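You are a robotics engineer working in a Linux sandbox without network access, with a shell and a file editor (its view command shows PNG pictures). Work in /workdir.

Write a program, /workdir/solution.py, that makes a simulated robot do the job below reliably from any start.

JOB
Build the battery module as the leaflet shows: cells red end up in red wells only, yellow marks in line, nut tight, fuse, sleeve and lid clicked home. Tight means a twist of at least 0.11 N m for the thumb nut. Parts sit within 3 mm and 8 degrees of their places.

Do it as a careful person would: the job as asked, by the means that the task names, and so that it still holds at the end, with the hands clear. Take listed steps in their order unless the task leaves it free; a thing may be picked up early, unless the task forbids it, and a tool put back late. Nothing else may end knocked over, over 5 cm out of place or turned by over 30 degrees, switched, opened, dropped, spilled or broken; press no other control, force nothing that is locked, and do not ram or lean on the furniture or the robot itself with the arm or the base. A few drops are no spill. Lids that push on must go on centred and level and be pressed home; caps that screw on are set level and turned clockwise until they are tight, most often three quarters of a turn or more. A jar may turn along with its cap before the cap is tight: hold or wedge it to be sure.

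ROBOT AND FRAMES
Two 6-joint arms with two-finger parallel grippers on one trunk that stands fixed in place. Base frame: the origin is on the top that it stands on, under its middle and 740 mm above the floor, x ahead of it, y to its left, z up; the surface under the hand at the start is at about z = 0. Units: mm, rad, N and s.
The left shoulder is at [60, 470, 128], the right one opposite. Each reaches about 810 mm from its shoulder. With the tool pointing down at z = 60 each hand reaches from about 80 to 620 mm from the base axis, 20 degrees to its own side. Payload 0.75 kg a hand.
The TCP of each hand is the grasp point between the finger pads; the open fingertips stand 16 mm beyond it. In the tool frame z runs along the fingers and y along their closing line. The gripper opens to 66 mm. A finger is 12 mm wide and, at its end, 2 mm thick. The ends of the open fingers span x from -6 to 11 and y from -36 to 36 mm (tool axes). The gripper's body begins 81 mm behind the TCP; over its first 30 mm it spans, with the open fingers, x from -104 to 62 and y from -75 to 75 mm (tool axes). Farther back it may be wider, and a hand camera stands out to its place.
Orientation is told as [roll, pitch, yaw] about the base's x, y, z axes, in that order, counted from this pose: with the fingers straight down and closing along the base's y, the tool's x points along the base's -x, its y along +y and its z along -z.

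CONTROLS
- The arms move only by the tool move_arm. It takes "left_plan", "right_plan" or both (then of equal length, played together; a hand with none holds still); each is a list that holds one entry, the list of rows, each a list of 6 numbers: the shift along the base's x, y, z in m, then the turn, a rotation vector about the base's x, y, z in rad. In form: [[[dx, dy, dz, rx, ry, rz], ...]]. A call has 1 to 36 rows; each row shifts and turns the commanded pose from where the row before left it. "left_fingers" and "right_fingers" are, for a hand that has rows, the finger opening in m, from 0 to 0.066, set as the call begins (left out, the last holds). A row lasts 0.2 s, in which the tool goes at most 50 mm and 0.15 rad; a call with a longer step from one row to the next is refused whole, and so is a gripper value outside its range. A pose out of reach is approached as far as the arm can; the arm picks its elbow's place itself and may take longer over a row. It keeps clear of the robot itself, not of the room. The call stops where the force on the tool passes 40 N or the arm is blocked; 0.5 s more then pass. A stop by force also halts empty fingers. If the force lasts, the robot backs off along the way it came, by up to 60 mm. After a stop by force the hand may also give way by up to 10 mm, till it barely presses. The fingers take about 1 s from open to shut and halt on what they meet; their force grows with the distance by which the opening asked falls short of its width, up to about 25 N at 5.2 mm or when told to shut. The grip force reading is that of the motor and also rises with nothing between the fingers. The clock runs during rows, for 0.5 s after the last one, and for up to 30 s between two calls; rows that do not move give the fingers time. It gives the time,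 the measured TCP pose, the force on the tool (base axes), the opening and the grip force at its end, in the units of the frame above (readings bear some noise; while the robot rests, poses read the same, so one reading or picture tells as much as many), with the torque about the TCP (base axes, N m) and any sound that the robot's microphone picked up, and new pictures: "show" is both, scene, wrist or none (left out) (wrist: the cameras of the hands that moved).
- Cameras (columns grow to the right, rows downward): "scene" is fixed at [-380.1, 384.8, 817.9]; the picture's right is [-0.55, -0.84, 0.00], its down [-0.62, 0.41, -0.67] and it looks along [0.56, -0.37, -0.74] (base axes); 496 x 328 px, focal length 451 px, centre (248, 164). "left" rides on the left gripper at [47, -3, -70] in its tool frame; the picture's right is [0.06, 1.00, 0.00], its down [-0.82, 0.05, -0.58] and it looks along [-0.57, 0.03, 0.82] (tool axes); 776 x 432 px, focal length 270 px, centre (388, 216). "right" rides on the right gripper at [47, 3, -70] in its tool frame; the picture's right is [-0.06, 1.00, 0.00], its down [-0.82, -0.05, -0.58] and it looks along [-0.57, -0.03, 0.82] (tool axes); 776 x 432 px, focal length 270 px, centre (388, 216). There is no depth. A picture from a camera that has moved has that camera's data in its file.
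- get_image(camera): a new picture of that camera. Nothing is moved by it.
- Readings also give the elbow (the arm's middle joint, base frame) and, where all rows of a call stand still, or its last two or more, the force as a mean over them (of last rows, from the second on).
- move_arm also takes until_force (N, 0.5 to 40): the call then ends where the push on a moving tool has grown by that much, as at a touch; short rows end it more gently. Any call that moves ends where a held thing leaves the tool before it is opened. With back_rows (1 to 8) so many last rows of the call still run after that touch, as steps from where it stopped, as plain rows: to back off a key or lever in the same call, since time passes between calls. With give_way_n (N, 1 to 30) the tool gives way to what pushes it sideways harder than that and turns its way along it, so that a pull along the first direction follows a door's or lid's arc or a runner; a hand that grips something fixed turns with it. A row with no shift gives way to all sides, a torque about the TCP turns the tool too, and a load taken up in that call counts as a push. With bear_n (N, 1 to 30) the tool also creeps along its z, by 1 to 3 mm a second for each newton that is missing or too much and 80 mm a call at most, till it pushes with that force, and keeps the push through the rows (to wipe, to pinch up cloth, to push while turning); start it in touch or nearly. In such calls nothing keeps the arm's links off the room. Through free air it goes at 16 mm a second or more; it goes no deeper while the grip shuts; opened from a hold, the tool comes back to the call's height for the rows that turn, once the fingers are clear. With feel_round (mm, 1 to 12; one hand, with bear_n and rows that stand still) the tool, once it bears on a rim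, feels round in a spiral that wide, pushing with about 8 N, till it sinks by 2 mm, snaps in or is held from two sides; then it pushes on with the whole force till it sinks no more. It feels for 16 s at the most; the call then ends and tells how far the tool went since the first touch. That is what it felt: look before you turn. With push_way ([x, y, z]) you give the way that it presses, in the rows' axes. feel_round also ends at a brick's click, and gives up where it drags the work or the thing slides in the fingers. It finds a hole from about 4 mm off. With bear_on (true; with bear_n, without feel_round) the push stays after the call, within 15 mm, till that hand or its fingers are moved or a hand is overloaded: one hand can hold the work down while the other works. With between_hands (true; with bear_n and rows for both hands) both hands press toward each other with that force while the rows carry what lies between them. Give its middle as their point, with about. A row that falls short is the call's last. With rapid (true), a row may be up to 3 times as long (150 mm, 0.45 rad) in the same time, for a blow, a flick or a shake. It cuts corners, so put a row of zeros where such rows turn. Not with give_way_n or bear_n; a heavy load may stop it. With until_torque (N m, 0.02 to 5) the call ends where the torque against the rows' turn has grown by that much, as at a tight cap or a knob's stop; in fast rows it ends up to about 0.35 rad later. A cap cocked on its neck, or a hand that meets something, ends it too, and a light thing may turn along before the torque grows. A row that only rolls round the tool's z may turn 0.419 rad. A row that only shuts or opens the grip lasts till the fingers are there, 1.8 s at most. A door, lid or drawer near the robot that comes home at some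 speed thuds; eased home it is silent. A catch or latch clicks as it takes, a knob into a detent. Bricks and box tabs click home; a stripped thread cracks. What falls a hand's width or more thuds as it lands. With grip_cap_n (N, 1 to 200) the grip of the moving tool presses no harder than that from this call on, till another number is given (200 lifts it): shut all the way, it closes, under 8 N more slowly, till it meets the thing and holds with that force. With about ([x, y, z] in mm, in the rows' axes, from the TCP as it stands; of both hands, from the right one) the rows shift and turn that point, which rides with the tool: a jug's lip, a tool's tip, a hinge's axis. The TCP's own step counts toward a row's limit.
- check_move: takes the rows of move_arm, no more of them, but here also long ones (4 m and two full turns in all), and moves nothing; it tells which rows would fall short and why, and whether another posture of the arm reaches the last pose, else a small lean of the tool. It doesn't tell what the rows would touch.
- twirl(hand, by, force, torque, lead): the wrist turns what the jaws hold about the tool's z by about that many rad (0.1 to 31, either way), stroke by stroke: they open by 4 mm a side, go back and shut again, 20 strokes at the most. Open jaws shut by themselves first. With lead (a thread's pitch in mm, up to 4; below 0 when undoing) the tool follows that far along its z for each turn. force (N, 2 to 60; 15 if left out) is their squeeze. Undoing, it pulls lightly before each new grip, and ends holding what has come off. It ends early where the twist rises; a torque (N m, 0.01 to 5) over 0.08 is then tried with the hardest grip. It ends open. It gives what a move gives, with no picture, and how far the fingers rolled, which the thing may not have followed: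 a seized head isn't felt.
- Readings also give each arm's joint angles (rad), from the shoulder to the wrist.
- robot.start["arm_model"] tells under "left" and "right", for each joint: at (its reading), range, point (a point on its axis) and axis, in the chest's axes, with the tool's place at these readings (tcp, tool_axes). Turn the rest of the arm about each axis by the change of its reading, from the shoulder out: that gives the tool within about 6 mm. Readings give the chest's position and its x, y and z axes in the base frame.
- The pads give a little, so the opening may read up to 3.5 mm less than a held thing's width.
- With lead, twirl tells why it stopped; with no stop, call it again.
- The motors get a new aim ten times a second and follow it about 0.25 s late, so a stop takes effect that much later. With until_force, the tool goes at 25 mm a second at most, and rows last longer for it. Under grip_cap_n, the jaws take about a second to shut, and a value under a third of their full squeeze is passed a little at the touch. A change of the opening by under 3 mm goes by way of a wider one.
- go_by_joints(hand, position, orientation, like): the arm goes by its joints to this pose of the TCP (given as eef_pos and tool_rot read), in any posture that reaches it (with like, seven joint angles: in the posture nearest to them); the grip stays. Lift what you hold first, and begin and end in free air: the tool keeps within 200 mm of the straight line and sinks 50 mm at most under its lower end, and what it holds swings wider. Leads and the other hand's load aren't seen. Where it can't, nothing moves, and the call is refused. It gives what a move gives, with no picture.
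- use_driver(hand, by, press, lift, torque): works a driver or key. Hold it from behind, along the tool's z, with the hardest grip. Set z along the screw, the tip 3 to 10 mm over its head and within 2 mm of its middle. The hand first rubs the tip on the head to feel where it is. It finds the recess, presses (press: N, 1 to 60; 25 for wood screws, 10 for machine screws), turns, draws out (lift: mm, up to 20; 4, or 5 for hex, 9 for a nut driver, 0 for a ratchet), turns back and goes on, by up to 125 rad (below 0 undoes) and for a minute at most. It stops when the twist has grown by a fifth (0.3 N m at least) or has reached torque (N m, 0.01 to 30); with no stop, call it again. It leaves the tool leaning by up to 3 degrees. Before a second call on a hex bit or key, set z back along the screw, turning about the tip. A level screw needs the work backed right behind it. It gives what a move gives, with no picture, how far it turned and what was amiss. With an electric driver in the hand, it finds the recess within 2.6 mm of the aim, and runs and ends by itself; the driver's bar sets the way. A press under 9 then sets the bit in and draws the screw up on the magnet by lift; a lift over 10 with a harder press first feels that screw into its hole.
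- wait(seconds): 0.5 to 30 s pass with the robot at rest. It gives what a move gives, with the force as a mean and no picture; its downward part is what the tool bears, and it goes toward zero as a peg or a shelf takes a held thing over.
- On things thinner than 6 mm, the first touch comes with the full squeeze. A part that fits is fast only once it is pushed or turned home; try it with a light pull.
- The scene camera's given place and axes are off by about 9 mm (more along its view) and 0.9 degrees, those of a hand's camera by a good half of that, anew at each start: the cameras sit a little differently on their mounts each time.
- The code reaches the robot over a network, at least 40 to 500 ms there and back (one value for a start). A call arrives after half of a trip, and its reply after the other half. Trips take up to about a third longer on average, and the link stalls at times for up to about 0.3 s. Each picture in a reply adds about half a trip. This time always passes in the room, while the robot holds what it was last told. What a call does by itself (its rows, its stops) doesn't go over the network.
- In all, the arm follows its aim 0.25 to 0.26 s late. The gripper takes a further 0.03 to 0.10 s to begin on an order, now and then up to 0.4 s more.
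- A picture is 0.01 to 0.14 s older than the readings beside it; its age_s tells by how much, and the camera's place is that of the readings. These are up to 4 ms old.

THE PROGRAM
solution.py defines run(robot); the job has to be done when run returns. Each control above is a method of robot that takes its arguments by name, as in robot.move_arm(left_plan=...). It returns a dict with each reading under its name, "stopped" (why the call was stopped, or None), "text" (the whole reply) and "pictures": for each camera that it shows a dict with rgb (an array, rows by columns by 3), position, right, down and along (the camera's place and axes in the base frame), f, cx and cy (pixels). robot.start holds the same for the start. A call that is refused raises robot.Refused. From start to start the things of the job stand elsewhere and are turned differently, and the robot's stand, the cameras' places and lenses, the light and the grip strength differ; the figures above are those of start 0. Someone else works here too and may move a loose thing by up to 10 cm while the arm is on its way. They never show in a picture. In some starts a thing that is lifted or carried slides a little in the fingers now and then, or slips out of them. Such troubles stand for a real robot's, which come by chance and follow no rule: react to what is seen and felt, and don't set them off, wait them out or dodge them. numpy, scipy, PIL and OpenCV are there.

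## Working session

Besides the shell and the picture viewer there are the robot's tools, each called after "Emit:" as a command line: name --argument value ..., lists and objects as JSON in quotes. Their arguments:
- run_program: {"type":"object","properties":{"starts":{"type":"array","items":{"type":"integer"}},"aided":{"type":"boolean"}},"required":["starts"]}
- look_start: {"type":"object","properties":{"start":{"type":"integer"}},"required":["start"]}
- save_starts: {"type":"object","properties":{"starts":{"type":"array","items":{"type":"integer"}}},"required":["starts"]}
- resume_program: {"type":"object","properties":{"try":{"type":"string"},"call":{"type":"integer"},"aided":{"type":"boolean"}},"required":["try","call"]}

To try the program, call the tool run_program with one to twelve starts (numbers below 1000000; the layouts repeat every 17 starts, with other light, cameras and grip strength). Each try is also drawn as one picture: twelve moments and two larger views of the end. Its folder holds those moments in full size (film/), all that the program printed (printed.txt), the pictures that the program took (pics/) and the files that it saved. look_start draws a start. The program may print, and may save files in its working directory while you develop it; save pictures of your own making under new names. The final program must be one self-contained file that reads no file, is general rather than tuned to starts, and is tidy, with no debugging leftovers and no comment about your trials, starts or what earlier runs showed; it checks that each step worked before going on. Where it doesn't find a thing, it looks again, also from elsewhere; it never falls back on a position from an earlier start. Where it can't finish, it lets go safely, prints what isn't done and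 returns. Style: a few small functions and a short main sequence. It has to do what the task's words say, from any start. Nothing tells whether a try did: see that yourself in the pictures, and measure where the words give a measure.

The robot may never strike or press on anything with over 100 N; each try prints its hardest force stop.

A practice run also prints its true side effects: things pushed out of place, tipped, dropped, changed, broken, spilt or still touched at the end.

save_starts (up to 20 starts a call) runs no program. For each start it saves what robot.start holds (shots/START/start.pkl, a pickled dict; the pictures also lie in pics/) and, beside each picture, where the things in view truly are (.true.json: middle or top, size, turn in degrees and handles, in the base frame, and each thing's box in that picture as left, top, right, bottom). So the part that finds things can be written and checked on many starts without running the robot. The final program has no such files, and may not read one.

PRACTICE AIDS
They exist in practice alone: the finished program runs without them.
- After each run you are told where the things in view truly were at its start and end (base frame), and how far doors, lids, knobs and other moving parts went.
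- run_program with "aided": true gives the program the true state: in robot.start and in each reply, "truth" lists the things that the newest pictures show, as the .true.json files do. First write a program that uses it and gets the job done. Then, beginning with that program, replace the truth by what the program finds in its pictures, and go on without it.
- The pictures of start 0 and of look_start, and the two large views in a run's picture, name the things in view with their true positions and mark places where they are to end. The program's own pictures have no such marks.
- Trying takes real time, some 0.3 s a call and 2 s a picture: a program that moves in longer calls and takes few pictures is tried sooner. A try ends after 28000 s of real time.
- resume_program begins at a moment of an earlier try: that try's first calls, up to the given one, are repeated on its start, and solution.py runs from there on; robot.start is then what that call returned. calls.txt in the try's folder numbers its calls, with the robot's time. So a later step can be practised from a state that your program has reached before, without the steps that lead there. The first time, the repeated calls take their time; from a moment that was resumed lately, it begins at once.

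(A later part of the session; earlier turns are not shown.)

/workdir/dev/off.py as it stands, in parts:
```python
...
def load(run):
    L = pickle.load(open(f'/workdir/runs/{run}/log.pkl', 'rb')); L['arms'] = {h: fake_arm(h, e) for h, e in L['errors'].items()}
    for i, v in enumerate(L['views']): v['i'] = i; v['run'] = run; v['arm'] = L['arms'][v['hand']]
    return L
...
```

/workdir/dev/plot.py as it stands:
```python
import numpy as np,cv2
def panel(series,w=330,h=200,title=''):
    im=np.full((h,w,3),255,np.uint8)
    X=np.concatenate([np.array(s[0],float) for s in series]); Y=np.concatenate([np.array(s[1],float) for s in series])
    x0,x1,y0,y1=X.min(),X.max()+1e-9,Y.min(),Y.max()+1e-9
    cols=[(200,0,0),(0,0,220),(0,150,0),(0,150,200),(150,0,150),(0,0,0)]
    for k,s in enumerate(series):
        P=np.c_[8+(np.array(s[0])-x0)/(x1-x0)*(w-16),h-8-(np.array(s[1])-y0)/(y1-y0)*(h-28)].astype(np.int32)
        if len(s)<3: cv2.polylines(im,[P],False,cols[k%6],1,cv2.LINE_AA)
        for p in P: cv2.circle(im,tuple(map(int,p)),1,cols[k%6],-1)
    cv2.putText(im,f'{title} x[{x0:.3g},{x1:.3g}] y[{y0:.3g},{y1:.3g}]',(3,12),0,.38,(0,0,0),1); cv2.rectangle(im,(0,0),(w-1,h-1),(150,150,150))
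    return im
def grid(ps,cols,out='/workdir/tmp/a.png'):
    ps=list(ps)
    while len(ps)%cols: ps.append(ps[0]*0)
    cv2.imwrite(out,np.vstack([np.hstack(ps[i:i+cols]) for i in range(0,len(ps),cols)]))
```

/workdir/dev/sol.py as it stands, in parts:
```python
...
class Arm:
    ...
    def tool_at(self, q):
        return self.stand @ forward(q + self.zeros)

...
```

```bash
cd /workdir && cat dev/debug.py dev/off.py dev/t1.py dev/show.py dev/brief.sh dev/notes.sh dev/build.sh
```

```text
# ======== debug hooks
import pickle, time, traceback, sys
np.set_printoptions(suppress=True, precision=1, linewidth=170)
LOG = []; MOVES = []; TAG = ['cal']; TRUTH = {}; STATES = []; BENCH = []
NAMES = {'battery cell': CELL, 'link plate': PLATE, 'contact pillar': PILLAR, 'control board': BOARD, 'thumb nut': NUT, 'pink fuse': FUSE, 'module sleeve': SLEEVE, 'module lid': LID}
def look_logged(self):
    reply = self.listen(self.robot.get_image(camera=self.hand))
    p = reply['pictures'][self.hand]
    self.q = inverse(inv(self.shoulder) @ camera_pose(p) @ inv(self.given_mount))
    view = View(self, p); view.number = len(LOG)
    if reply.get('heard'): say('  look heard', reply['heard'])
    LOG.append(dict(f=p['f'], mount=self.given_mount, tag=TAG[0], hand=self.hand, q=self.q, opening=self.opening, errors=self.errors.copy(), png=cv2.imencode('.png', p['rgb'])[1], truth=reply.get('truth'), fits=[], call=CALLS[0],
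                    parts=[(p.kind.name, p.pose) for p in BENCH[0].built + BENCH[0].loose]))
    return view
Arm.look = look_logged
NOTES = open('notes.txt', 'w', buffering=1)
def say(*a): print(*a, file=NOTES)
_fit = seek_shape; _read = Arm.read; CALLS = [0]
def short(T): return np.r_[T[:3, 3], np.degrees(Rotation.from_matrix(T[:3, :3]).as_euler('xyz'))]
def caller(skip=('send', 'push', 'follow', 'read_logged', 'steer', 'fit_logged', 'sight', 'sight_load')):
    f = sys._getframe(1)
    while f.f_code.co_name in skip: f = f.f_back
    return f.f_code.co_name
def read_logged(self, reply):
    _read(self, reply); h = self.hand
    if not hasattr(self, 'stand'): return
    MOVES.append((CALLS[0], h, caller(), inverse(self.aim), self.q.copy(), self.slack.copy(), reply[h + '_wrist_force'], reply[h + '_ft_torque'], bool(reply['stopped'])))
    extra = {k: v for k, v in reply.items() if not k.startswith(('left_', 'right_', 'chest', 'left joints', 'right joints')) and k not in ('clock', 'text', 'pictures', 'truth', 'arm_model', 'stops so far') and v}
    say(f"  {CALLS[0]} {h[0]} {caller():10}", short(self.tool @ pointing(0)), 'F', np.array(reply[h + '_wrist_force']), 'w', self.opening, f'tw {self.twist:.2f}' * (caller() == 'roll'), extra or '')
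def fit_logged(views, shape, guess, *a, **k):
    f = _fit(views, shape, guess, *a, **k); name = next((k[:-6] for k, v in globals().items() if v is shape), 'other')
    if shape is not LANDMARK:
        LOG[views[0].number]['fits'].append((name, guess, f.pose, f.share))
        say(f"    v{views[0].number} fit {name} {f.share:.2f} n{f.count}", short(f.pose), 'd', between(guess, f.pose) / MILLI)
    return f
Arm.read = read_logged; seek_shape = fit_logged
class Enough(Exception): pass
class Counted:
    def __init__(self, robot): self._r = robot
    def __getattr__(self, k):
        v = getattr(self._r, k)
        if k in ('start', 'Refused'): return v
        def call(**kw):
            CALLS[0] += 1
            if CALLS[0] > BUDGET[0]: raise Enough()
            return v(**kw)
        return call
BUDGET = [1100]
def trouble_init(self, text): Exception.__init__(self, text); say('TROUBLE', CALLS[0], str(text)[:110])
Trouble.__init__ = trouble_init
_survey, _choose, _do_step, _run, _bench = survey, choose, do_step, run, Bench.__init__
def bench_init(self, robot): BENCH.append(self); _bench(self, robot)
Bench.__init__ = bench_init
def survey(bench, views, lost=None):
    t = time.time(); _survey(bench, views, lost)
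    say('SURVEY', f'v{views[0].number}..{len(LOG) - 1}', round(time.time() - t), 's', ' '.join(f"{p.kind.name.split()[-1][:3]}({p.middle[0]:.0f},{p.middle[1]:.0f},{p.middle[2]:.0f}" + (f"/{np.degrees(np.arccos(np.clip(p.pose[2, 2], -1, 1))):.0f}" if p.pose[2, 2] < .99 else '') + ')' for p in bench.loose))
def choose(bench, step):
    STATES.append(dict(call=CALLS[0], step=len(bench.built) - 2, arms=[dict(aim=a.aim, slack=a.slack, errors=a.errors, given_mount=a.given_mount) for a in bench.arms], table=cv2.imencode('.png', np.uint8(bench.table))[1], jig=bench.jig, failed=list(bench.failed), fixed=cv2.imencode('.png', np.uint16(bench.fixed))[1], bare=cv2.imencode('.png', bench.bare)[1], loose=[(p.kind.name, p.pose) for p in bench.loose], built=[(p.kind.name, p.pose) for p in bench.built]))
    t = time.time(); p = _choose(bench, step)
    say('PLAN', CALLS[0], f'{p.cost:.1f} {time.time() - t:.0f}s', p.arm.hand, p.part.kind.name, 'build' if p.step else 'RELAY', *(short(X @ p.grip.pose @ pointing(0)).round() for X in (p.part.pose, p.goal)))
    return p
def do_step(bench, step):
    TAG[0] = str(len(bench.built) - 2); say('== step', TAG[0], step.kind.name, CALLS[0]); BUDGET[0] = min(CALLS[0] + STEP_BUDGET, TOTAL_BUDGET); _do_step(bench, step)
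    say('truth', [(t['centre'], t['yaw'], t['tilt'], t['foot_top_z']) for t in LOG[-1]['truth'] or [] if NAMES.get(t['name']) is step.kind and norm(np.array(t['centre'][:2]) - bench.built[-1].pose[:2, 3]) < 14])
STEP_BUDGET, TOTAL_BUDGET = 200, 900
def run(robot):
    try: _run(Counted(robot))
    except Enough: print('call budget spent in step', TAG[0])
    except Exception: traceback.print_exc(file=sys.stdout)
    pickle.dump(dict(views=LOG, states=STATES, moves=MOVES, errors={a.hand: a.errors for a in BENCH[0].arms}), open('log.pkl', 'wb'))
"""offline helpers: load logged views with the current src"""
import sys, os, pickle, time
os.system('cd /workdir; cat src/*.py > dev/sol.py'); sys.path.insert(0, '/workdir/dev')
from sol import *; import sol
from plot import grid, panel
np.set_printoptions(suppress=True, precision=1, linewidth=170)
def fake_arm(hand, errors):
    a = Arm.__new__(Arm); a.hand = hand; a.side = 1 if hand == 'left' else -1; a.shoulder = shift(60, 470 * a.side, 128); a.sightings = []
    a.given_mount = turn_z(-0.06 * a.side) @ shift(47.2, 0, -70) @ turn_y(np.radians(-35)) @ turn_z(np.pi / 2)
    n = len(Arm.ERROR_SPREAD); a.assume(np.r_[errors, np.zeros(n)][:n]); return a
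def load(run):
    L = pickle.load(open(f'/workdir/runs/{run}/log.pkl', 'rb')); L['arms'] = {h: fake_arm(h, e) for h, e in L['errors'].items()}
    for i, v in enumerate(L['views']): v['i'] = i; v['run'] = run; v['arm'] = L['arms'][v['hand']]
    return L
def view_of(v, then=False):
    a = fake_arm(v['hand'], v['errors']) if then else v['arm']; a.q, a.opening = v['q'], v['opening']
    if 'mount' in v: a.given_mount = v['mount']; a.assume(a.errors)
    return View(a, dict(rgb=cv2.imdecode(v['png'], 1), f=v.get('f', 270.4), cx=388, cy=216))
def crop(view, c, h, size=380, marks=(), text='', gamma=.7):
    k = size / 2 / h; M = np.array([[-k, 0, (h + c[0]) * k], [0, -k, (h + c[1]) * k]])
    o = np.ascontiguousarray(cv2.warpAffine(np.clip(255 * (view.image / 255) ** gamma, 0, 255).astype(np.uint8), M, (size, size), flags=cv2.INTER_CUBIC)[..., ::-1])
    for u, col in zip(marks, [(0, 255, 0), (255, 0, 255), (255, 255, 0), (0, 255, 255)] * 9):
        for p in u @ M[:, :2].T + M[:, 2]: cv2.circle(o, (int(p[0] * 8), int(p[1] * 8)), 6, col, -1, cv2.LINE_AA, 3)
    cv2.putText(o, str(text), (3, 12), 0, .42, (0, 255, 255)); return o
def overlay(view, items, size=380, text='', pad=12):
    S = [placed(m, X) for m, X in items]
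    U = [view.project(view.outline(s, view.fingers + sum([o for o in S if o is not s], []))[0]) for s in S]
    A = np.clip(view.project(edges_of(S[0], view.eye)[0]), 0, [776, 432])
    return crop(view, (A.min(0) + A.max(0)) / 2, (A.max(0) - A.min(0)).max() / 2 + pad, size, U, text)

def bundle(make, par, obs, free, rounds=3, spread=(3, 3, 1.5, 20, 20, 100), reaches=(4, 2), least=.3):
    """obs: dicts with V, X (guess); adds fit"""
    for rd in range(rounds):
        H = np.eye(len(free)) * .3; g = np.zeros(len(free)); model = make(par); alt = [make({**par, k: par[k] + .001}) for k in free]
        for o in obs:
            V = o['V']; sp = np.array(o.get('spread', spread), float); oth = o.get('others', [])
            f = o['fit'] = V.fit(o.get('wrap', list)(model), o['X'], sp, oth, reaches, start=o['fit'].pose if 'fit' in o else None)
            if f.share < least: continue
            X = f.pose; S = placed(o.get('wrap', list)(model), X); P, n, paints = V.outline(S, V.fingers + oth); A = edges_of(S, V.eye)[0]; i = cdist(P, A).argmin(1)
            tgt, found = V.trace(V.project(P), n, paints, reaches[0]); e = ((tgt - V.project(P)) * n).sum(1); loc = carry(inv(V.camera), P)
            gw = (np.c_[n, -(n * loc[:, :2]).sum(1) / loc[:, 2]] * V.focal / loc[:, 2:]) @ V.camera[:3, :3].T; go = gw @ X[:3, :3]; J = np.c_[go, np.cross(carry(inv(X), P), go)]
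            K = []
            for m in alt:
                B = edges_of(placed(o.get('wrap', list)(m), X), V.eye)[0]; K.append(((B[i] - P) * gw).sum(1) / .001 if len(B) == len(A) else 0 * e)
            K = np.stack(K, 1); w = found / (1 + (e / (reaches[0] / 2)) ** 2); T = np.diag(1 / (sp * MILLI) ** 2); Ai = inv(J.T @ (w[:, None] * J) + T); B = K.T @ (w[:, None] * J)
            H += K.T @ (w[:, None] * K) - B @ Ai @ B.T; g += K.T @ (w * e) - B @ Ai @ (J.T @ (w * e) - T @ between(o['X'], X))
        for k, d in zip(free, np.linalg.solve(H, g)): par[k] += np.clip(d, -2, 2)
    print('share', np.round([o['fit'].share for o in obs], 2).tolist()); print({k: round(float(v), 2) for k, v in par.items()}); return par

def judged(view, shape, X, others=(), size=400, text='', reach=2, pad=14):
    """green: edge found within 1 px; magenta: not"""
    S = placed(shape, X); P, n, paints = view.outline(S, view.fingers + list(others)); U = view.project(P)
    A = np.clip(view.project(edges_of(S, view.eye)[0]), 0, [776, 432])
    if len(U): t, found = view.trace(U, n, paints, reach); good = found & (norm(t - U, axis=1) < 1)
    else: good = np.zeros(0, bool)
    return crop(view, (A.min(0) + A.max(0)) / 2, (A.max(0) - A.min(0)).max() / 2 + pad, size, [U[good], U[~good]], f'{text} {good.mean():.2f} n{good.sum()}')

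def surveyed(run):
    L = load(run); C = pickle.load(open(f'/workdir/tmp/cal_{run}.pkl', 'rb'))
    for h, a in L['arms'].items(): a.assume(C['errors'][h])
    T = {}
    for v in L['views']:
        for t in v['truth']: T[t['name'], tuple(np.array(t['centre']) // 3)] = t
    U = []
    for t in T.values():
        if not any(u['name'] == t['name'] and norm(np.subtract(u['centre'], t['centre'])) < 6 for u in U): U.append(t)
    return L, [view_of(v) for v in L['views']], C['foot'], U
"""t1.py run from to names... : truth per view"""
import pickle,sys
V=pickle.load(open(f'/workdir/runs/{sys.argv[1]}/log.pkl','rb'))['views']
for i in range(int(sys.argv[2]),min(len(V),int(sys.argv[3])+1)):
    print(i,*[f"{t['name'].split()[-1]} {[int(c) for c in t['centre']]} y{t['yaw']:.0f} t{t['tilt']} z{t['foot_top_z'][0]:.0f}" for t in V[i]['truth'] or [] if any(n in t['name'] for n in sys.argv[4:])],sep=' | ')
"""show.py run kind view... : logged fits with judged edge points"""
from off import *
L=load(sys.argv[1]); V=L['views']; P=[]; name=sys.argv[2]
for i in map(int,sys.argv[3:]):
    v=V[i]; view=view_of(v,True)
    g,X,sh=[f for f in v['fits'] if f[0]==name][-1][1:4]
    P.append(judged(view,getattr(sol,name+'_SHAPE'),X,text=i,size=330))
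grid(P,min(4,len(P)))
#!/bin/bash
# brief.sh RUN : troubles, relays and repeated taps per start
for d in /workdir/runs/$1_start*; do echo "--- ${d##*/}"; awk '/^== step/{st=$3; n=0} /^   level/{n++; if(n>1+(st==13)) printf "[%s tap%d %s]", st, n, $2} /^TROUBLE/{printf "\n  s%s %s", st, substr($0,9,75)} /RELAY/{printf "\n  s%s RELAY %s %s %s", st, $2,$3,$6} END{print ""}' $d/notes.txt | head -n ${2:-14}; done
#!/bin/bash
# notes.sh RUN FROM_PATTERN [lines] [keep]
awk "/$2/,0" /workdir/runs/$1/notes.txt | sed 's/  */ /g' | cut -c1-${W:-150} | awk -v K=${4:-2} '{ if ($3==last && $1 ~ /^[0-9]+$/ && $0 !~ /heard|stopped/) {g[n++]=$0} else { if(n>K) print "   ...(" n-K ")"; for(i=(n>K?n-K:0);i<n;i++)print g[i]; n=0; print}; last=$3 }' | head -n ${3:-60}
#!/bin/bash
# build.sh [extra files...] : solution.py = src/* + extras ; dev/sol.py = src/* only
cd /workdir; cat src/*.py > dev/sol.py; cat src/*.py "$@" > solution.py; python -c "import ast;ast.parse(open('solution.py').read())" && wc -l solution.py
```

```bash
cd /workdir/dev && ls ../runs | grep ^024; ls ../runs/024_start18*; W=190 ./notes.sh $(ls ../runs | grep ^024_start18) "== step 11" 150 3 | grep -v " fit " | head -90
```

```text
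024_start0
024_start18
024_start19
024_start20
024_start21
024_start23
024_start25
024_start26
024_start28
024_start30
024_start31
024_start33
calls.txt
film
film.png
log.pkl
notes.txt
pics
printed.txt
solution.py
== step 11 thumb nut 424
PLAN 424 4.3 1s right thumb nut RELAY [ 230. -370. 26. -0. 15. 24.] [119. -50. 26. -0. 15. 30.]
 425 r travel [ 230.5 -368.8 69.5 -0.4 15.3 23.7] F [0.5 1.1 3. ] w 50.0 
 427 r take_hold [ 230.2 -368.7 46.9 -0.3 15.2 23.7] F [ 0.5 -0.8 3.8] w 39.0 
 429 r glide [ 230. -369. 38.7 -0.4 15.2 23.6] F [ 1.8 -0.9 3.9] w 39.0 
 430 r glide [ 229.1 -369.3 30.8 -0.4 15. 23.6] F [1.7 0.3 3.4] w 39.0 
 431 r glide [ 228.8 -369.5 25.5 -0.4 15.1 23.6] F [ 0.3 -0.4 3. ] w 39.0 
 432 r grip [ 228.5 -369.4 25.2 -0.4 15.1 23.6] F [4. 1.5 3.2] w 23.5 
 433 r lift [ 229.8 -368.5 51.6 -0.4 16.3 23.7] F [-0.7 0.8 -5.8] w 23.5 
 435 r travel [116.8 -48.2 62.3 0.2 14.5 29.4] F [-0.7 -0.4 2.5] w 23.5 
 437 r put_down [116. -48.4 39. 0.6 15.3 29.6] F [-0.5 1.1 3.2] w 23.5 
 438 r glide [117. -49.1 36.8 0.6 15.3 29.6] F [0.1 1. 3.2] w 23.5 
   ...(3)
 442 r glide [117.8 -50.6 26.6 0.5 15.2 29.4] F [-0.2 1.7 3.1] w 23.5 
 443 r glide [117.9 -50.6 26.2 0.5 15.3 29.4] F [0.4 2.6 7.4] w 23.5 
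 444 r glide [117.9 -50.6 26.2 0.7 15.4 29.4] F [-0.2 5.1 12.3] w 23.5 
 445 r ease [118. -50.5 26.2 0.7 15.4 29.4] F [-0.8 0.4 6.9] w 23.5 
 446 r ease [118. -50.6 26.2 0.7 15.4 29.4] F [-2.1 -0.7 3.6] w 23.5 
 447 r grip [119.1 -51.6 25.8 0.3 15.3 29.5] F [-1.3 -3.1 1. ] w 31.5 
 448 r let_go [118.4 -54. 44.9 -0.8 16.7 29.8] F [-0.1 -0.2 -4.8] w 31.5 
 449 r let_go [118.5 -52.1 70.6 -0.7 16.7 29.9] F [-0.8 0.4 -5.2] w 66.0 
PLAN 449 0.3 0s left thumb nut build [116. -52. 27. 0. 0. -61.] [287. 51. 155. 0. -0. -60.]
 450 r travel [ 299.4 -448.7 250.6 0.1 -16.9 -0.4] F [3.8 3. 4.4] w 66.0 
 451 l travel [111.2 -53.4 73.3 -0. 0.4 -60.9] F [ 0.4 -0.7 3.6] w 49.8 
 453 l take_hold [112.6 -52.2 48.3 0.1 -0.4 -60.8] F [ 0.4 -2.1 3.1] w 38.8 
 455 l glide [116.4 -51.8 39.4 0.1 -0.4 -60.5] F [-0.8 1.7 3.3] w 38.8 
 456 l glide [114.9 -51.1 31.1 0.1 -0.4 -60.6] F [ 1.3 -2.9 3.4] w 38.8 
 457 l glide [114.8 -51.4 26.4 0.1 -0.5 -60.7] F [-0.1 -1.1 3.5] w 38.8 
 458 l glide [114.7 -51.7 25.6 0.1 -0.5 -60.7] F [ 0. -2.3 3.7] w 38.8 
 459 l grip [114.6 -51.7 25.5 0.1 -0.4 -60.6] F [ 0.1 -0.8 4.8] w 23.2 
 460 l lift [114.7 -51.6 49.8 0.8 1.4 -60.6] F [-0.8 4.6 -4.2] w 23.2 
 462 l travel [286.8 51.6 184.8 -0.6 0.6 -60.4] F [ 7.7 -14.7 3.8] w 23.2 
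 464 l line_up [284.9 53.4 174.8 -0.7 1.2 -61.3] F [ 6. -11.5 1.1] w 23.2 
 466 l glide [286.3 55. 171.3 -0.7 1.3 -61.3] F [ 5.9 -12.3 2.6] w 23.2 
 467 l glide [286.7 54.7 167.3 -0.7 1.2 -61.4] F [ 4.3 -10.1 3.1] w 23.2 
 469 l glide [286.7 55.1 164.1 -0.7 1.2 -61.4] F [ 6.5 -11.7 3.2] w 23.2 
   ...(3)
 473 l glide [286.9 54.5 155.8 -0.7 0.6 -61.3] F [ 6.2 -10.1 5.2] w 23.2 
 474 l glide [287.1 54.7 155.6 -0.6 0.2 -61.4] F [ 5.6 -7.9 8.9] w 23.2 
 475 l glide [286.6 55.2 155.2 -0.6 -0.5 -61.3] F [ 4.7 -6.9 13.1] w 23.2 
 level 0.1 offset [0 0] miss [-0.1 0.3] error 0.0
 476 l ease [286.3 55.7 155.3 -0.6 -0.3 -61.3] F [-2.4 4.4 2.1] w 23.2 
 477 l roll [286.4 55.2 154.9 0.3 0.5 166.2] F [ 1.3 -2.2 4.9] w 23.2 tw 0.07 
 478 l grip [285.7 55.5 154.5 0.3 0.2 165.9] F [1.5 0.2 3.2] w 36.2 
 479 l tighten [284.7 57.2 148.6 -0.1 -0.1 165.9] F [ 3.2 -4.9 2.8] w 36.2 
 480 l roll [283.9 57.5 145.5 0.6 0.2 69.6] F [ 3.1 -4.6 1.1] w 36.2 tw -0.12 
 481 l grip [283.8 57.1 145.5 0.5 0.4 69.7] F [ 3.5 -6.4 2.4] w 22.8 
 482 l roll [287.8 58.1 148.7 -0.1 0.1 166.9] F [ 5.1 -7.6 3.2] w 22.2 tw 0.15 
 483 l grip [286.8 58.3 147.8 -0.1 -0.1 166.4] F [ 4.5 -6.4 2.1] w 36.2 
 484 l tighten [284.1 56.6 149. -0.2 -0.2 166.1] F [-5.5 11.3 -3.2] w 36.2 
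 485 l roll [281.7 51.2 146.1 0.4 0.4 69. ] F [ 2.9 -8.2 1.6] w 36.2 tw -0.14 
 486 l grip [282.6 52.2 145.9 0.4 0.4 69.1] F [ 5.8 -10.2 3.8] w 23.0 
 487 l roll [287.7 54.7 147. -0.1 0.1 166.6] F [ 4. -4.9 0.6] w 23.0 tw 0.15 
 488 l grip [285.5 54.5 147. -0.3 -0.2 166.3] F [ 2.3 -2.4 -0.3] w 36.0 
 489 l tighten [285.1 54.9 150.9 -0.5 -0.4 165.8] F [-6.3 9.3 -4. ] w 36.0 
 490 l roll [286.9 53.7 149.5 0.5 0.3 69.8] F [ 0.5 -0.1 -0.6] w 36.0 tw -0.12 
 491 l grip [287.2 54. 149.5 0.6 0.2 69.8] F [ 2.6 -3.7 0.7] w 23.5 
 492 l roll [288.1 53.4 149.9 -0.4 -0.2 166.7] F [ 0.7 -1.7 0.5] w 23.2 tw 0.13 
 493 l grip [287.9 53.4 149.8 -0.3 -0.3 166.4] F [ 3.4 -5.2 2.2] w 36.2 
 494 l tighten [287.3 54.7 150. -0.6 -0.6 166.4] F [ 0.2 0. -2.5] w 36.2 
 495 l roll [285.5 51.4 152.9 0.6 0.4 69. ] F [ 3.7 -6.5 1.1] w 36.2 tw -0.08 
 496 l grip [285.8 51.7 152.8 0.6 0.3 69.3] F [ 5.4 -8.7 2. ] w 23.5 
 497 l roll [288.4 55. 154.9 -0.6 -0.2 166.7] F [-1.5 3.7 0.4] w 23.5 tw 0.10 
 498 l grip [287.7 53.9 154.7 -0.5 -0.2 166.5] F [ 2.1 -2.5 1.7] w 36.5 
 499 l tighten [286.7 53.1 154.6 -0.4 -0.2 166.3] F [ 4.1 -5.7 3.2] w 36.5 
 500 l roll [283.8 52. 151.8 0.8 0.2 68.6] F [ 1.6 -4.6 0.1] w 36.5 tw -0.05 
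 501 l grip [284. 52.3 151.8 0.7 0.1 68.9] F [ 4.6 -8.1 1.9] w 23.2 
 502 l roll [287.8 54.2 154.1 -0.4 0. 166.4] F [ 4.2 -5. 0.5] w 23.2 tw 0.12 
 503 l grip [286.4 53.8 152.9 -0.4 -0.1 165.9] F [ 2.9 -4.9 1. ] w 36.2 
 504 l tighten [285.6 55.3 150.6 -0.7 -0.4 165.5] F [ 7.2 -12.7 2.5] w 36.2 
 505 l roll [285.3 56.4 149.9 0.9 -0. 68.9] F [ 7.4 -12. 1.7] w 36.2 tw -0.12 
 506 l grip [285.3 56.8 150. 0.9 -0. 69.2] F [ 3.8 -7.1 -0.6] w 23.5 
 507 l roll [287.2 57.7 154.2 -0.6 -0.4 166.1] F [ 3.1 -4.9 1.5] w 23.5 tw 0.09 
 508 l grip [286.9 57.3 154.1 -0.4 -0.5 166.1] F [ 0.8 -1.1 0. ] w 35.5 
 509 l tighten [287.4 56. 152.9 -0. -0.1 166.2] F [ 3.5 -2.4 2.5] w 35.5 
 510 l roll [285.3 53.9 147.6 0.3 0.3 68.8] F [ 4.5 -6.1 1.4] w 35.5 tw -0.10 
 511 l grip [285. 54. 147.4 0.5 0.5 68.9] F [ 6.4 -11.1 2.9] w 23.5 
 512 l roll [287.6 56. 148.5 -0.4 -0.2 166.3] F [ 4.7 -7.5 2.2] w 23.5 tw 0.13 
 513 l grip [287.2 55.8 148.4 -0.3 -0.2 166.2] F [ 4.1 -6.7 1.1] w 36.5 
 514 l tighten [285.8 56.5 148.6 -0.5 -0.4 166.1] F [-2.9 3.7 -3.4] w 36.5 
 515 l roll [284.1 52.3 150.5 0.5 0.4 68.3] F [ 3.9 -7.6 1.3] w 36.5 tw -0.13 
 516 l grip [284.3 52.6 150.6 0.4 0.3 68.5] F [ 3.6 -6.1 2. ] w 22.5 
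 517 l roll [ 290.8 54.4 152.1 -0.1 0.3 -165.7] F [ 2. -3.1 -0.1] w 22.2 tw -0.09 {'stopped': 'stopped in row 31 (left hand): the torque grew by the amount asked; the commanded pose is now t
TROUBLE 517 stopped in row 31 (left hand): the torque grew by the amount asked; the commanded pose is now the measured one
 518 l roll [ 290. 54.8 155.7 -0.2 0. -165.5] F [-1. 0.8 -5.8] w 22.2 tw -0.08 
   ...(11)
 530 l roll [287.8 52.6 161.3 0.6 -0.4 160.5] F [ 2.6 -3.2 -1.1] w 22.2 tw 0.10 
 531 l roll [286.2 51.7 161.2 0.9 -0.7 157.5] F [ 2.1 -2.7 -1.3] w 22.2 tw 0.08 
 532 l roll [286. 52.1 161.4 1. -0.7 154.9] F [-2.1 2.5 -4.1] w 22.2 tw 0.09 
 533 l grip [286. 52. 161.5 1.1 -0.7 154.5] F [ 0.6 -2. -1.2] w 36.2 
```

```bash
cd /workdir/dev && cat > r1.py <<'EOF'
"""r1.py run : tightening phase, compact"""
from off import *
L=load(sys.argv[1]); M=L['moves']
first=[i for i,m in enumerate(M) if m[2]=='roll']
a=int(sys.argv[2]) if len(sys.argv)>2 else 0; b=int(sys.argv[3]) if len(sys.argv)>3 else 9999
for m in M[first[0]:first[-1]+1]:
    if a<=m[0]<=b and m[2]=='roll':
        T=L['arms'][m[1]].tool_at(m[4]); F=np.array(m[6]); t=np.array(m[7])
        print(m[0], f'q6 aim {m[3][5]:5.2f} is {m[4][5]:5.2f}', T[:3,3], 'F', F, f'tw {T[:3,2]@t:5.2f}', 'STOP'*m[8])
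EOF
python r1.py 024_start18 510 560; grep -o "stopped in row.*" ../runs/024_start18/notes.txt | head -3; sed -n 515,519p ../runs/024_start18/calls.txt | cut -c1-200; cat ../runs/024_start18/printed.txt
```

```text
510 q6 aim -2.30 is -2.29 [285.3  53.9 147.6] F [ 4.5 -6.1  1.4] tw  0.10 
512 q6 aim  2.30 is  2.29 [287.6  56.  148.5] F [ 4.7 -7.5  2.2] tw -0.13 
515 q6 aim -2.30 is -2.28 [284.1  52.3 150.5] F [ 3.9 -7.6  1.3] tw  0.13 
517 q6 aim  2.30 is  1.81 [290.8  54.4 152.1] F [ 2.  -3.1 -0.1] tw  0.09 STOP
518 q6 aim  1.81 is  1.80 [290.   54.8 155.7] F [-1.   0.8 -5.8] tw  0.07 
519 q6 aim  1.86 is  1.84 [290.2  54.5 157. ] F [ 0.2  1.5 -6. ] tw -0.15 
520 q6 aim  1.91 is  1.89 [290.7  54.2 157.5] F [ 3.2 -1.7 -3.4] tw -0.17 
521 q6 aim  1.96 is  1.94 [290.5  54.2 160.2] F [-0.7  3.1 -4.3] tw -0.16 
522 q6 aim  2.01 is  2.00 [289.4  52.2 160.2] F [ 5.7 -9.6  0.8] tw -0.07 
523 q6 aim  2.06 is  2.04 [289.1  52.6 160.4] F [ 3.3 -5.2 -0.6] tw -0.11 
524 q6 aim  2.11 is  2.10 [288.5  52.5 160.5] F [ 1.2 -1.9 -2.6] tw -0.10 
525 q6 aim  2.16 is  2.14 [288.   53.1 160.8] F [ 0.6 -1.4 -2.3] tw -0.10 
526 q6 aim  2.21 is  2.20 [287.7  53.3 161. ] F [-1.5  2.6 -4.9] tw -0.12 
527 q6 aim  2.26 is  2.25 [288.3  52.3 161. ] F [ 3.6 -5.   0.6] tw -0.05 
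528 q6 aim  2.31 is  2.29 [288.1  52.4 161.1] F [ 1.3 -0.2 -2.2] tw -0.10 
529 q6 aim  2.36 is  2.34 [288.   52.5 161.2] F [ 1.7 -2.7 -2.3] tw -0.15 
530 q6 aim  2.41 is  2.40 [287.8  52.6 161.3] F [ 2.6 -3.2 -1.1] tw -0.10 
531 q6 aim  2.46 is  2.45 [286.2  51.7 161.2] F [ 2.1 -2.7 -1.3] tw -0.08 
532 q6 aim  2.51 is  2.49 [286.   52.1 161.4] F [-2.1  2.5 -4.1] tw -0.10 
535 q6 aim -2.30 is -2.30 [288.7  54.6 158.6] F [ 2.6 -5.3  2.5] tw  0.11 
536 q6 aim -2.30 is -2.30 [288.8  54.7 158.5] F [ 2.8 -3.8  2.1] tw  0.12 
538 q6 aim  2.30 is  2.29 [288.7  54.7 153.7] F [  5.3 -10.2   2.2] tw -0.11 
539 q6 aim  2.15 is  2.16 [288.8  54.9 153.9] F [ 3.6 -6.3 -1.4] tw  0.07 
stopped in row 31 (left hand): the torque grew by the amount asked; the commanded pose is now the measured one', 'stopped in row 31 (left hand)': 'the torque grew by the amount asked; the commanded pose is now the measured one'}
stopped in row 31 (left hand): the torque grew by the amount asked; the commanded pose is now the measured one
515 878.0 s move_arm
516 879.3 s move_arm
517 890.0 s move_arm
518 891.1 s move_arm
519 892.3 s move_arm
call budget spent in step 11
```

```bash
cd /workdir/dev && for s in 26 33 0 31; do echo "== $s"; python r1.py 024_start$s | awk '/STOP/{f=1} f' | head -14; done
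```

```text
== 26
598 q6 aim  2.30 is  1.71 [188.5 -47.8 150.8] F [0.3 3.5 1.3] tw  0.12 STOP
599 q6 aim  1.71 is  1.70 [188.2 -48.4 151.1] F [-1.8 -0.4 -4.2] tw  0.11 
600 q6 aim  1.76 is  1.74 [188.9 -48.  151.3] F [ 1.2  3.3 -3.7] tw -0.27 
601 q6 aim  1.81 is  1.79 [188.9 -48.1 151.5] F [-0.1  0.2 -4.9] tw -0.32 
602 q6 aim  1.86 is  1.84 [188.9 -48.1 151.7] F [ 0.7  0.  -4.2] tw -0.31 
603 q6 aim  1.70 is  1.70 [188.6 -48.  151.9] F [-0.8 -0.7 -4.5] tw  0.10 
== 33
658 q6 aim  2.30 is  1.47 [284.   55.8 150.8] F [ 0.5  0.9 -0.5] tw  0.11 STOP
659 q6 aim  1.47 is  1.47 [284.   57.1 152.2] F [-1.1  3.3 -6.5] tw -0.03 
660 q6 aim  1.52 is  1.51 [284.2  56.8 153.1] F [-0.4  1.3 -5.7] tw -0.20 
661 q6 aim  1.57 is  1.55 [284.3  56.5 153.6] F [-0.3  1.2 -4.4] tw -0.27 
662 q6 aim  1.62 is  1.60 [284.3  56.3 154.3] F [ 0.3  0.2 -4.8] tw -0.25 
663 q6 aim  1.67 is  1.65 [284.2  55.9 154.7] F [ 0.   0.2 -4.4] tw -0.30 
664 q6 aim  1.72 is  1.70 [284.4  55.9 155.1] F [ 0.7 -0.5 -3.6] tw -0.30 
665 q6 aim  1.77 is  1.75 [283.9  55.7 156.4] F [ 1.   0.8 -3.4] tw -0.33 
666 q6 aim  1.82 is  1.80 [283.9  55.6 156.9] F [-2.3  3.7 -4.8] tw -0.33 
667 q6 aim  1.66 is  1.67 [283.   55.6 157.1] F [ 0.5  0.  -3.1] tw  0.13 
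== 0
543 q6 aim  2.30 is  1.12 [242.1 -46.  150.2] F [0.8 2.7 0.6] tw  0.11 STOP
544 q6 aim  1.12 is  1.12 [241.7 -45.4 150.9] F [ 5.5 11.   0.6] tw  0.03 
545 q6 aim  1.17 is  1.15 [241.7 -45.5 151.2] F [ 4.7  8.4 -1.4] tw -0.30 
546 q6 aim  1.22 is  1.20 [241.5 -45.9 151.3] F [ 3.6  1.8 -2.6] tw -0.30 
547 q6 aim  1.27 is  1.25 [241.6 -46.  151.5] F [ 4.2  3.5 -2.1] tw -0.33 
548 q6 aim  1.32 is  1.30 [241.7 -46.1 151.8] F [ 3.   3.5 -2.7] tw -0.29 
549 q6 aim  1.37 is  1.35 [241.8 -45.9 151.9] F [ 4.7  4.5 -0.3] tw -0.28 
550 q6 aim  1.42 is  1.40 [241.9 -46.9 152. ] F [ 2.3  3.7 -2.2] tw -0.25 
551 q6 aim  1.47 is  1.45 [241.8 -46.7 152.2] F [ 1.1 -0.1 -2.2] tw -0.20 
552 q6 aim  1.52 is  1.50 [241.8 -46.7 152.5] F [ 3.8  2.9 -2.7] tw -0.29 
553 q6 aim  1.57 is  1.55 [241.4 -46.7 152.7] F [ 1.5 -0.6 -1.1] tw -0.33 
554 q6 aim  1.62 is  1.61 [241.2 -46.6 152.9] F [ 1.1  0.3 -1.8] tw -0.34 
555 q6 aim  1.47 is  1.47 [239.5 -45.5 153.3] F [ 0.6  1.7 -2.5] tw  0.11 
== 31
586 q6 aim  2.30 is  1.68 [283.1 -52.8 152.1] F [-0.7  1.9  1.2] tw  0.10 STOP
587 q6 aim  1.68 is  1.68 [282.9 -54.  152.7] F [-3.6 -3.9 -5.5] tw  0.07 
588 q6 aim  1.73 is  1.71 [284.  -53.1 152.9] F [ 1.1  1.9 -2.7] tw -0.17 
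589 q6 aim  1.78 is  1.77 [284.  -52.7 153.5] F [-2.  -1.8 -4.6] tw -0.25 
590 q6 aim  1.83 is  1.82 [284.2 -52.7 153.9] F [ 2.7  4.7 -1.2] tw -0.32 
591 q6 aim  1.88 is  1.87 [284.3 -52.7 154.3] F [3.  4.9 0. ] tw -0.33 
592 q6 aim  1.73 is  1.72 [284.1 -52.5 154.5] F [ 2.7  6.  -0.8] tw  0.07 
```

```bash
cd /workdir/dev && for s in 20 28 30; do echo "== $s"; awk '/== step 11/,0' ../runs/024_start$s/notes.txt | sed 's/  */ /g' | awk '/level/{f=1} f' | grep -v " fit " | cut -c1-110 | grep -v "tighten \[" | awk '!(/ grip / && $NF>30)' | head -24; done
```

```text
== 20
 level -0.3 offset [0 0] miss [0.5 0.9] error 0.0
 549 r ease [239.2 -0. 153.2 2.3 -1.3 78.1] F [-4.6 -9.2 5.2] w 23.4 
 550 r roll [238.4 1.1 152.4 0.1 1.8 -62.2] F [0.1 1.4 9.3] w 23.2 tw 0.16 
 552 r roll [ 240.4 -3.3 141.3 0.2 -2.2 -159.8] F [-2.8 -6.3 -0.6] w 36.2 tw -0.10 
 553 r grip [ 240.2 -3.5 140.5 0.3 -2.3 -159.3] F [ -4.7 -12.3 -3.9] w 0.0 
 554 r roll [239.7 -3.5 134.7 -1.9 -0. -62.4] F [-0.8 -1.9 -1.1] w 0.0 tw 0.10 
 555 r roll [240.5 -2.4 134.9 -1.5 0.3 -54.6] F [ 5.3 13.6 2.1] w 0.0 tw -0.12 
 556 r grip [239.8 -2.4 134.8 -1.5 0.2 -54.5] F [0.1 0.5 2.2] w 7.7 
 557 r let_go [239.2 -1.9 164.5 -1.6 0.3 -54.2] F [ 0.6 1.8 -0.6] w 8.0 
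 558 r let_go [237.5 -2.2 193.3 -1.3 0.7 -53.9] F [ -5.5 -13.5 -6.1] w 65.8 
TROUBLE 558 the thumb nut does not stay at its place
 559 r travel [ 302.1 -449.4 244.7 0.5 -17.3 0.6] F [4.9 2.4 3.2] w 65.8 
 560 l glance [ 211.2 155.9 251.1 -0.3 5.9 -130. ] F [-2.9 7.6 -4.3] w 65.8 
 562 l glance [212.5 154.4 251.9 0.4 5.7 1.7] F [ 0. 2. -1.5] w 65.8 
 564 l glance [354.3 280.3 249.5 0. 5.8 33.5] F [ 8.3 -4.6 2.6] w 65.8 
 566 l glance [354.3 281.9 253.3 0.3 6. -98.3] F [ 2.1 -2.4 -3.4] w 65.8 
 568 l glance [410.2 463.6 255. 0.3 5.7 -67.3] F [ 1.9 -0.8 1.7] w 65.8 
 570 l glance [410.1 464.4 252.6 0.3 5.9 64.7] F [ 1.2 -0.1 2.9] w 65.8 
 572 l glance [361.8 650.3 249.6 0.4 5.8 96.5] F [2.3 1. 2.1] w 65.8 
 574 l glance [360.5 648.3 252. -0.3 6.1 -35.4] F [ 2.2 1.2 -1.6] w 65.8 
 576 r glance [ 214.8 -153.8 248.7 0.7 5.6 -0.9] F [-4.2 -7.3 -6.2] w 65.8 
 578 r glance [ 213.6 -153.9 247.3 1.2 5.5 130.3] F [-2.5 -8.7 -5.8] w 65.8 
 580 r glance [ 354.7 -281.1 248.3 0.7 5.6 99. ] F [-1.2 0.1 -4. ] w 65.8 
 582 r glance [ 356.4 -280.9 250.1 0.7 5.1 -32.6] F [ 1. 0.8 -3.1] w 65.8 
== 28
 level 0.8 offset [0 0] miss [0.2 1.1] error 0.0
 491 r ease [278.2 -46.6 156.2 -1.7 -2.8 59.6] F [3.2 5.2 8.4] w 23.1 
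 492 r ease [277.7 -47.4 156.2 -1.8 -2.6 59.5] F [-0.1 -0.7 2.1] w 23.1 
 493 r roll [276.4 -49.5 156.3 2.2 -0.6 -68.1] F [ -3.6 -10.4 1.5] w 23.1 tw 0.13 
 496 r roll [ 273. -47.2 142.1 0.2 1.2 -165.2] F [-5.1 -5.6 -0.4] w 36.3 tw -0.19 
 497 r grip [ 276.1 -48.4 142.9 0. 1.2 -165.2] F [-5.3 -8.5 -0.5] w 3.4 
 498 r roll [279.6 -49.6 144.4 1.6 -0.9 -68.5] F [-4.8 -8.8 -0.6] w 3.8 tw 0.14 
 499 r roll [279.9 -48.9 144.6 1.6 -1. -60.6] F [-1.5 -3.6 -0.1] w 3.8 tw -0.09 
 500 r grip [280.7 -47.8 144.4 1.9 -0.8 -60.5] F [0.8 1. 1.5] w 11.8 
 501 r let_go [280.6 -47.8 171.5 1.5 -1.1 -60.3] F [ -4.7 -10.6 -3.8] w 11.8 
 502 r let_go [280.9 -47.6 196.9 1.8 -1. -60.3] F [ -6.8 -13.1 -5.5] w 65.9 
TROUBLE 502 the thumb nut does not stay at its place
 503 r travel [ 303.2 -450. 250.3 -0.4 -17.4 0.3] F [4.6 1.7 4.3] w 65.9 
 504 l glance [ 211.6 155.2 249.9 -0.3 5.7 -129.8] F [-3.8 8.1 -5.4] w 65.7 
 506 l glance [213.1 154.1 249.6 0. 5.9 1.2] F [-2.3 2.2 -1.6] w 65.7 
 508 l glance [354.9 283.6 253.2 0.1 5.8 33.1] F [-1. 0.8 -4.5] w 65.7 
 510 l glance [355.2 282. 252.8 0.2 5.5 -98.3] F [ 0.9 -0.6 0.7] w 65.7 
 512 l glance [409.5 463.1 252. 0. 5.7 -67.1] F [-2.1 -0.6 -0.8] w 65.7 
 514 l glance [410.2 464.6 252.2 0.1 5.7 64.1] F [-3.7 -0.7 -2.7] w 65.7 
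 516 l glance [364.4 649.3 251. -0.4 5.6 95.7] F [3.5 2.7 3.4] w 65.7 
 518 l glance [361.7 649. 249.2 -0.7 6. -35.3] F [ 3.4 2.6 -1.4] w 65.7 
 520 r glance [ 213.5 -153.8 251.8 -0.5 5.4 -1.3] F [-3.2 -7.1 -5.6] w 65.9 
 522 r glance [ 214.8 -154. 253.9 -0.4 5.5 130.1] F [2.3 7.3 1.4] w 65.9 
 524 r glance [ 355.5 -282.4 253.3 0.1 5.5 98.8] F [ 0.1 0.8 -2. ] w 65.9 
== 30
 level -0.2 offset [0 0] miss [-0.3 0.4] error 0.0
 472 r ease [234.5 -1.4 154.7 -1.7 -2.4 75.9] F [-0.9 -2.6 4.3] w 23.3 
 473 r roll [235.4 -3.6 154.8 2.8 -0.2 -60. ] F [-0.2 -3.2 5.1] w 23.1 tw 0.12 
 476 r roll [ 229.3 -2.9 143.8 0.4 2.1 -156.4] F [-2.7 -6.3 -0.2] w 36.2 tw -0.14 
 477 r grip [ 229. -2.6 143.8 0.3 2. -156.2] F [-3.7 -7.1 0.2] w 3.2 
 478 r roll [229.5 -2.7 142.9 -0.8 1.7 164.7] F [-2.3 -3.7 -1.8] w 0.0 tw -0.08 {'stopped': 'stopped in row 6 
TROUBLE 478 stopped in row 6 (right hand): the held thing left the tool; the commanded pose is now the measure
 479 r roll [231.5 -1.2 145.7 -1.3 2.1 164.7] F [-0.5 -0.4 -4.6] w 0.0 tw -0.03 
 480 r roll [231.5 -1.3 147.6 -1.6 2. 162.2] F [-1.6 -3.1 -4.2] w 0.0 tw 0.08 
 481 r roll [232.5 -0.8 148.1 -1.9 2.1 159.3] F [ 0.6 2.2 -3.2] w 0.0 tw 0.10 
 482 r roll [232.2 -1.1 149.3 -1.9 2. 156.6] F [-1.7 -5. -5.1] w 0.0 tw 0.11 
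 483 r roll [233.1 0.2 149.7 -2.5 2. 153.7] F [2.9 8.4 0.4] w 0.0 tw 0.13 
 484 r roll [232.7 -0.6 149.6 -2.2 1.9 150.6] F [-0.1 -2. -3.2] w 0.0 tw 0.10 
 485 r roll [232.8 -0.3 149.9 -2.4 1.7 147.7] F [ 1.2 2.5 -1.9] w 0.0 tw 0.09 
 486 r roll [233.2 -0.5 150.2 -2.6 1.7 145. ] F [2.7 8. 0.2] w 0.0 tw 0.11 
 487 r roll [233.7 -1.8 150.6 -2.6 1.8 142. ] F [-0.5 -1.1 -2.7] w 0.0 tw 0.11 
 488 r roll [233.9 -0.8 150.7 -2.9 1.7 138.9] F [ 0. 1.4 -1.8] w 0.0 tw -0.06 
 489 r roll [234. -0.3 151. -3.1 1.5 136.4] F [4.4 9.7 1.7] w 0.0 tw 0.13 
 490 r roll [234. -1.6 151.2 -2.9 1.6 133.4] F [ 0.8 2.2 -2.1] w 0.0 tw 0.08 
 491 r roll [233.9 -2.5 152.2 -2.9 1.6 130.3] F [-1.8 -8.1 -5.2] w 0.0 tw 0.09 
 492 r roll [234.2 -1.3 152.2 -3.3 1.3 127.6] F [-0.6 -2.2 -2. ] w 0.0 tw 0.09 
 493 r roll [233.8 -2.2 153.2 -3.1 1.3 124.9] F [-2.8 -9.2 -3.9] w 0.0 tw 0.10 
 494 r roll [234.5 0.4 152.7 -3.5 1.3 132.6] F [ 3.8 12.1 3.2] w 0.0 tw -0.09 
 495 r grip [234.3 0.7 152.7 -3.6 1.2 132.6] F [ 0.5 0.8 -0.2] w 8.0 
```

```bash
cd /workdir/dev && python - <<'EOF'
import pickle
for s,c in ((20,550),(28,493),(30,473)):
    V=pickle.load(open(f'/workdir/runs/024_start{s}/log.pkl','rb'))['views']
    i=max(i for i,v in enumerate(V) if v['call']<c)
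    for j in (i,i+1,i+2):
        print(s,j,V[j]['call'],*[f"{t['name'].split()[-1]} {[int(c) for c in t['centre']]} y{t['yaw']:.0f} t{t['tilt']} z{t['foot_top_z'][0]:.0f}" for t in V[j]['truth'] or [] if any(n in t['name'] for n in ('plate','control','nut','foot'))],sep=' | ')
EOF
for s in 20 28 30; do awk '/== step 11/,0' ../runs/024_start$s/notes.txt | sed 's/  */ /g' | awk '/level/{f=1} f' | grep -v " fit " | cut -c1-130 | sed -n 3,6p; done; grep -h heard ../runs/024_start20/notes.txt | cut -c1-150 | head
```

```text
20 | 141 | 540 | plate [237, 0, 110] y-90 t0 z85 | board [238, 1, 122] y-88 t0 z115 | nut [238, -2, 149] y148 t3 z138 | foot [231, 0, 31] y-90 t0 z8
20 | 142 | 561 | plate [192, 174, 31] y6 t122 z-16 | board [193, 160, 21] y5 t130 z-4 | nut [195, 150, 16] y-107 t122 z-3 | foot [231, 0, 31] y-90 t0 z8
20 | 143 | 563 | plate [192, 174, 31] y6 t122 z-16 | board [193, 160, 21] y5 t130 z-4 | nut [195, 150, 16] y-107 t122 z-3 | foot [231, 0, 31] y-90 t0 z8
28 | 122 | 483 | plate [283, -47, 110] y-90 t0 z85 | board [282, -47, 123] y-91 t0 z115 | nut [282, -47, 149] y165 t2 z139 | foot [280, -50, 31] y-90 t0 z8
28 | 123 | 505 | plate [269, -33, 112] y44 t10 z79 | board [268, -30, 124] y44 t10 z110 | nut [267, -29, 140] y179 t10 z127 | foot [281, -50, 31] y-90 t0 z8
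28 | 124 | 507 | plate [269, -33, 112] y44 t10 z79 | board [268, -30, 124] y44 t10 z110 | nut [267, -29, 140] y179 t10 z127 | foot [281, -50, 31] y-90 t0 z8
30 | 114 | 463 | plate [235, -1, 110] y-90 t0 z85 | board [235, -1, 122] y-90 t0 z115 | nut [234, -1, 151] y57 t2 z141 | foot [231, 0, 31] y-90 t0 z8
30 | 115 | 501 | plate [252, -12, 110] y-110 t1 z85 | board [252, -12, 123] y-111 t1 z115 | nut [252, -12, 139] y-81 t1 z129 | foot [231, 0, 31] y-90 t0 z8
30 | 116 | 503 | plate [252, -12, 110] y-110 t1 z85 | board [252, -12, 123] y-111 t1 z115 | nut [252, -12, 139] y-81 t1 z129 | foot [231, 0, 31] y-90 t0 z8
 550 r roll [238.4 1.1 152.4 0.1 1.8 -62.2] F [0.1 1.4 9.3] w 23.2 tw 0.16 
 551 r grip [238.8 1.4 152.3 0.3 1.6 -62.2] F [1.8 3.9 1.3] w 36.2 
 552 r roll [ 240.4 -3.3 141.3 0.2 -2.2 -159.8] F [-2.8 -6.3 -0.6] w 36.2 tw -0.10 
 553 r grip [ 240.2 -3.5 140.5 0.3 -2.3 -159.3] F [ -4.7 -12.3 -3.9] w 0.0 
 492 r ease [277.7 -47.4 156.2 -1.8 -2.6 59.5] F [-0.1 -0.7 2.1] w 23.1 
 493 r roll [276.4 -49.5 156.3 2.2 -0.6 -68.1] F [ -3.6 -10.4 1.5] w 23.1 tw 0.13 
 494 r grip [275.7 -48.7 154.9 2. -0.5 -68.5] F [-1. -0.3 2.1] w 36.1 
 495 r tighten [279. -46.7 148.7 2.2 -0.2 -68.5] F [-0.4 0.7 4.3] w 36.1 
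 473 r roll [235.4 -3.6 154.8 2.8 -0.2 -60. ] F [-0.2 -3.2 5.1] w 23.1 tw 0.12 
 474 r grip [235.2 -3.7 154.8 2.8 -0.2 -60. ] F [-2.4 -3.9 0.2] w 36.2 
 475 r tighten [234.9 -2.9 148.2 3. -0. -60.7] F [1.4 2.3 3.6] w 36.2 
 476 r roll [ 229.3 -2.9 143.8 0.4 2.1 -156.4] F [-2.7 -6.3 -0.2] w 36.2 tw -0.14 
```

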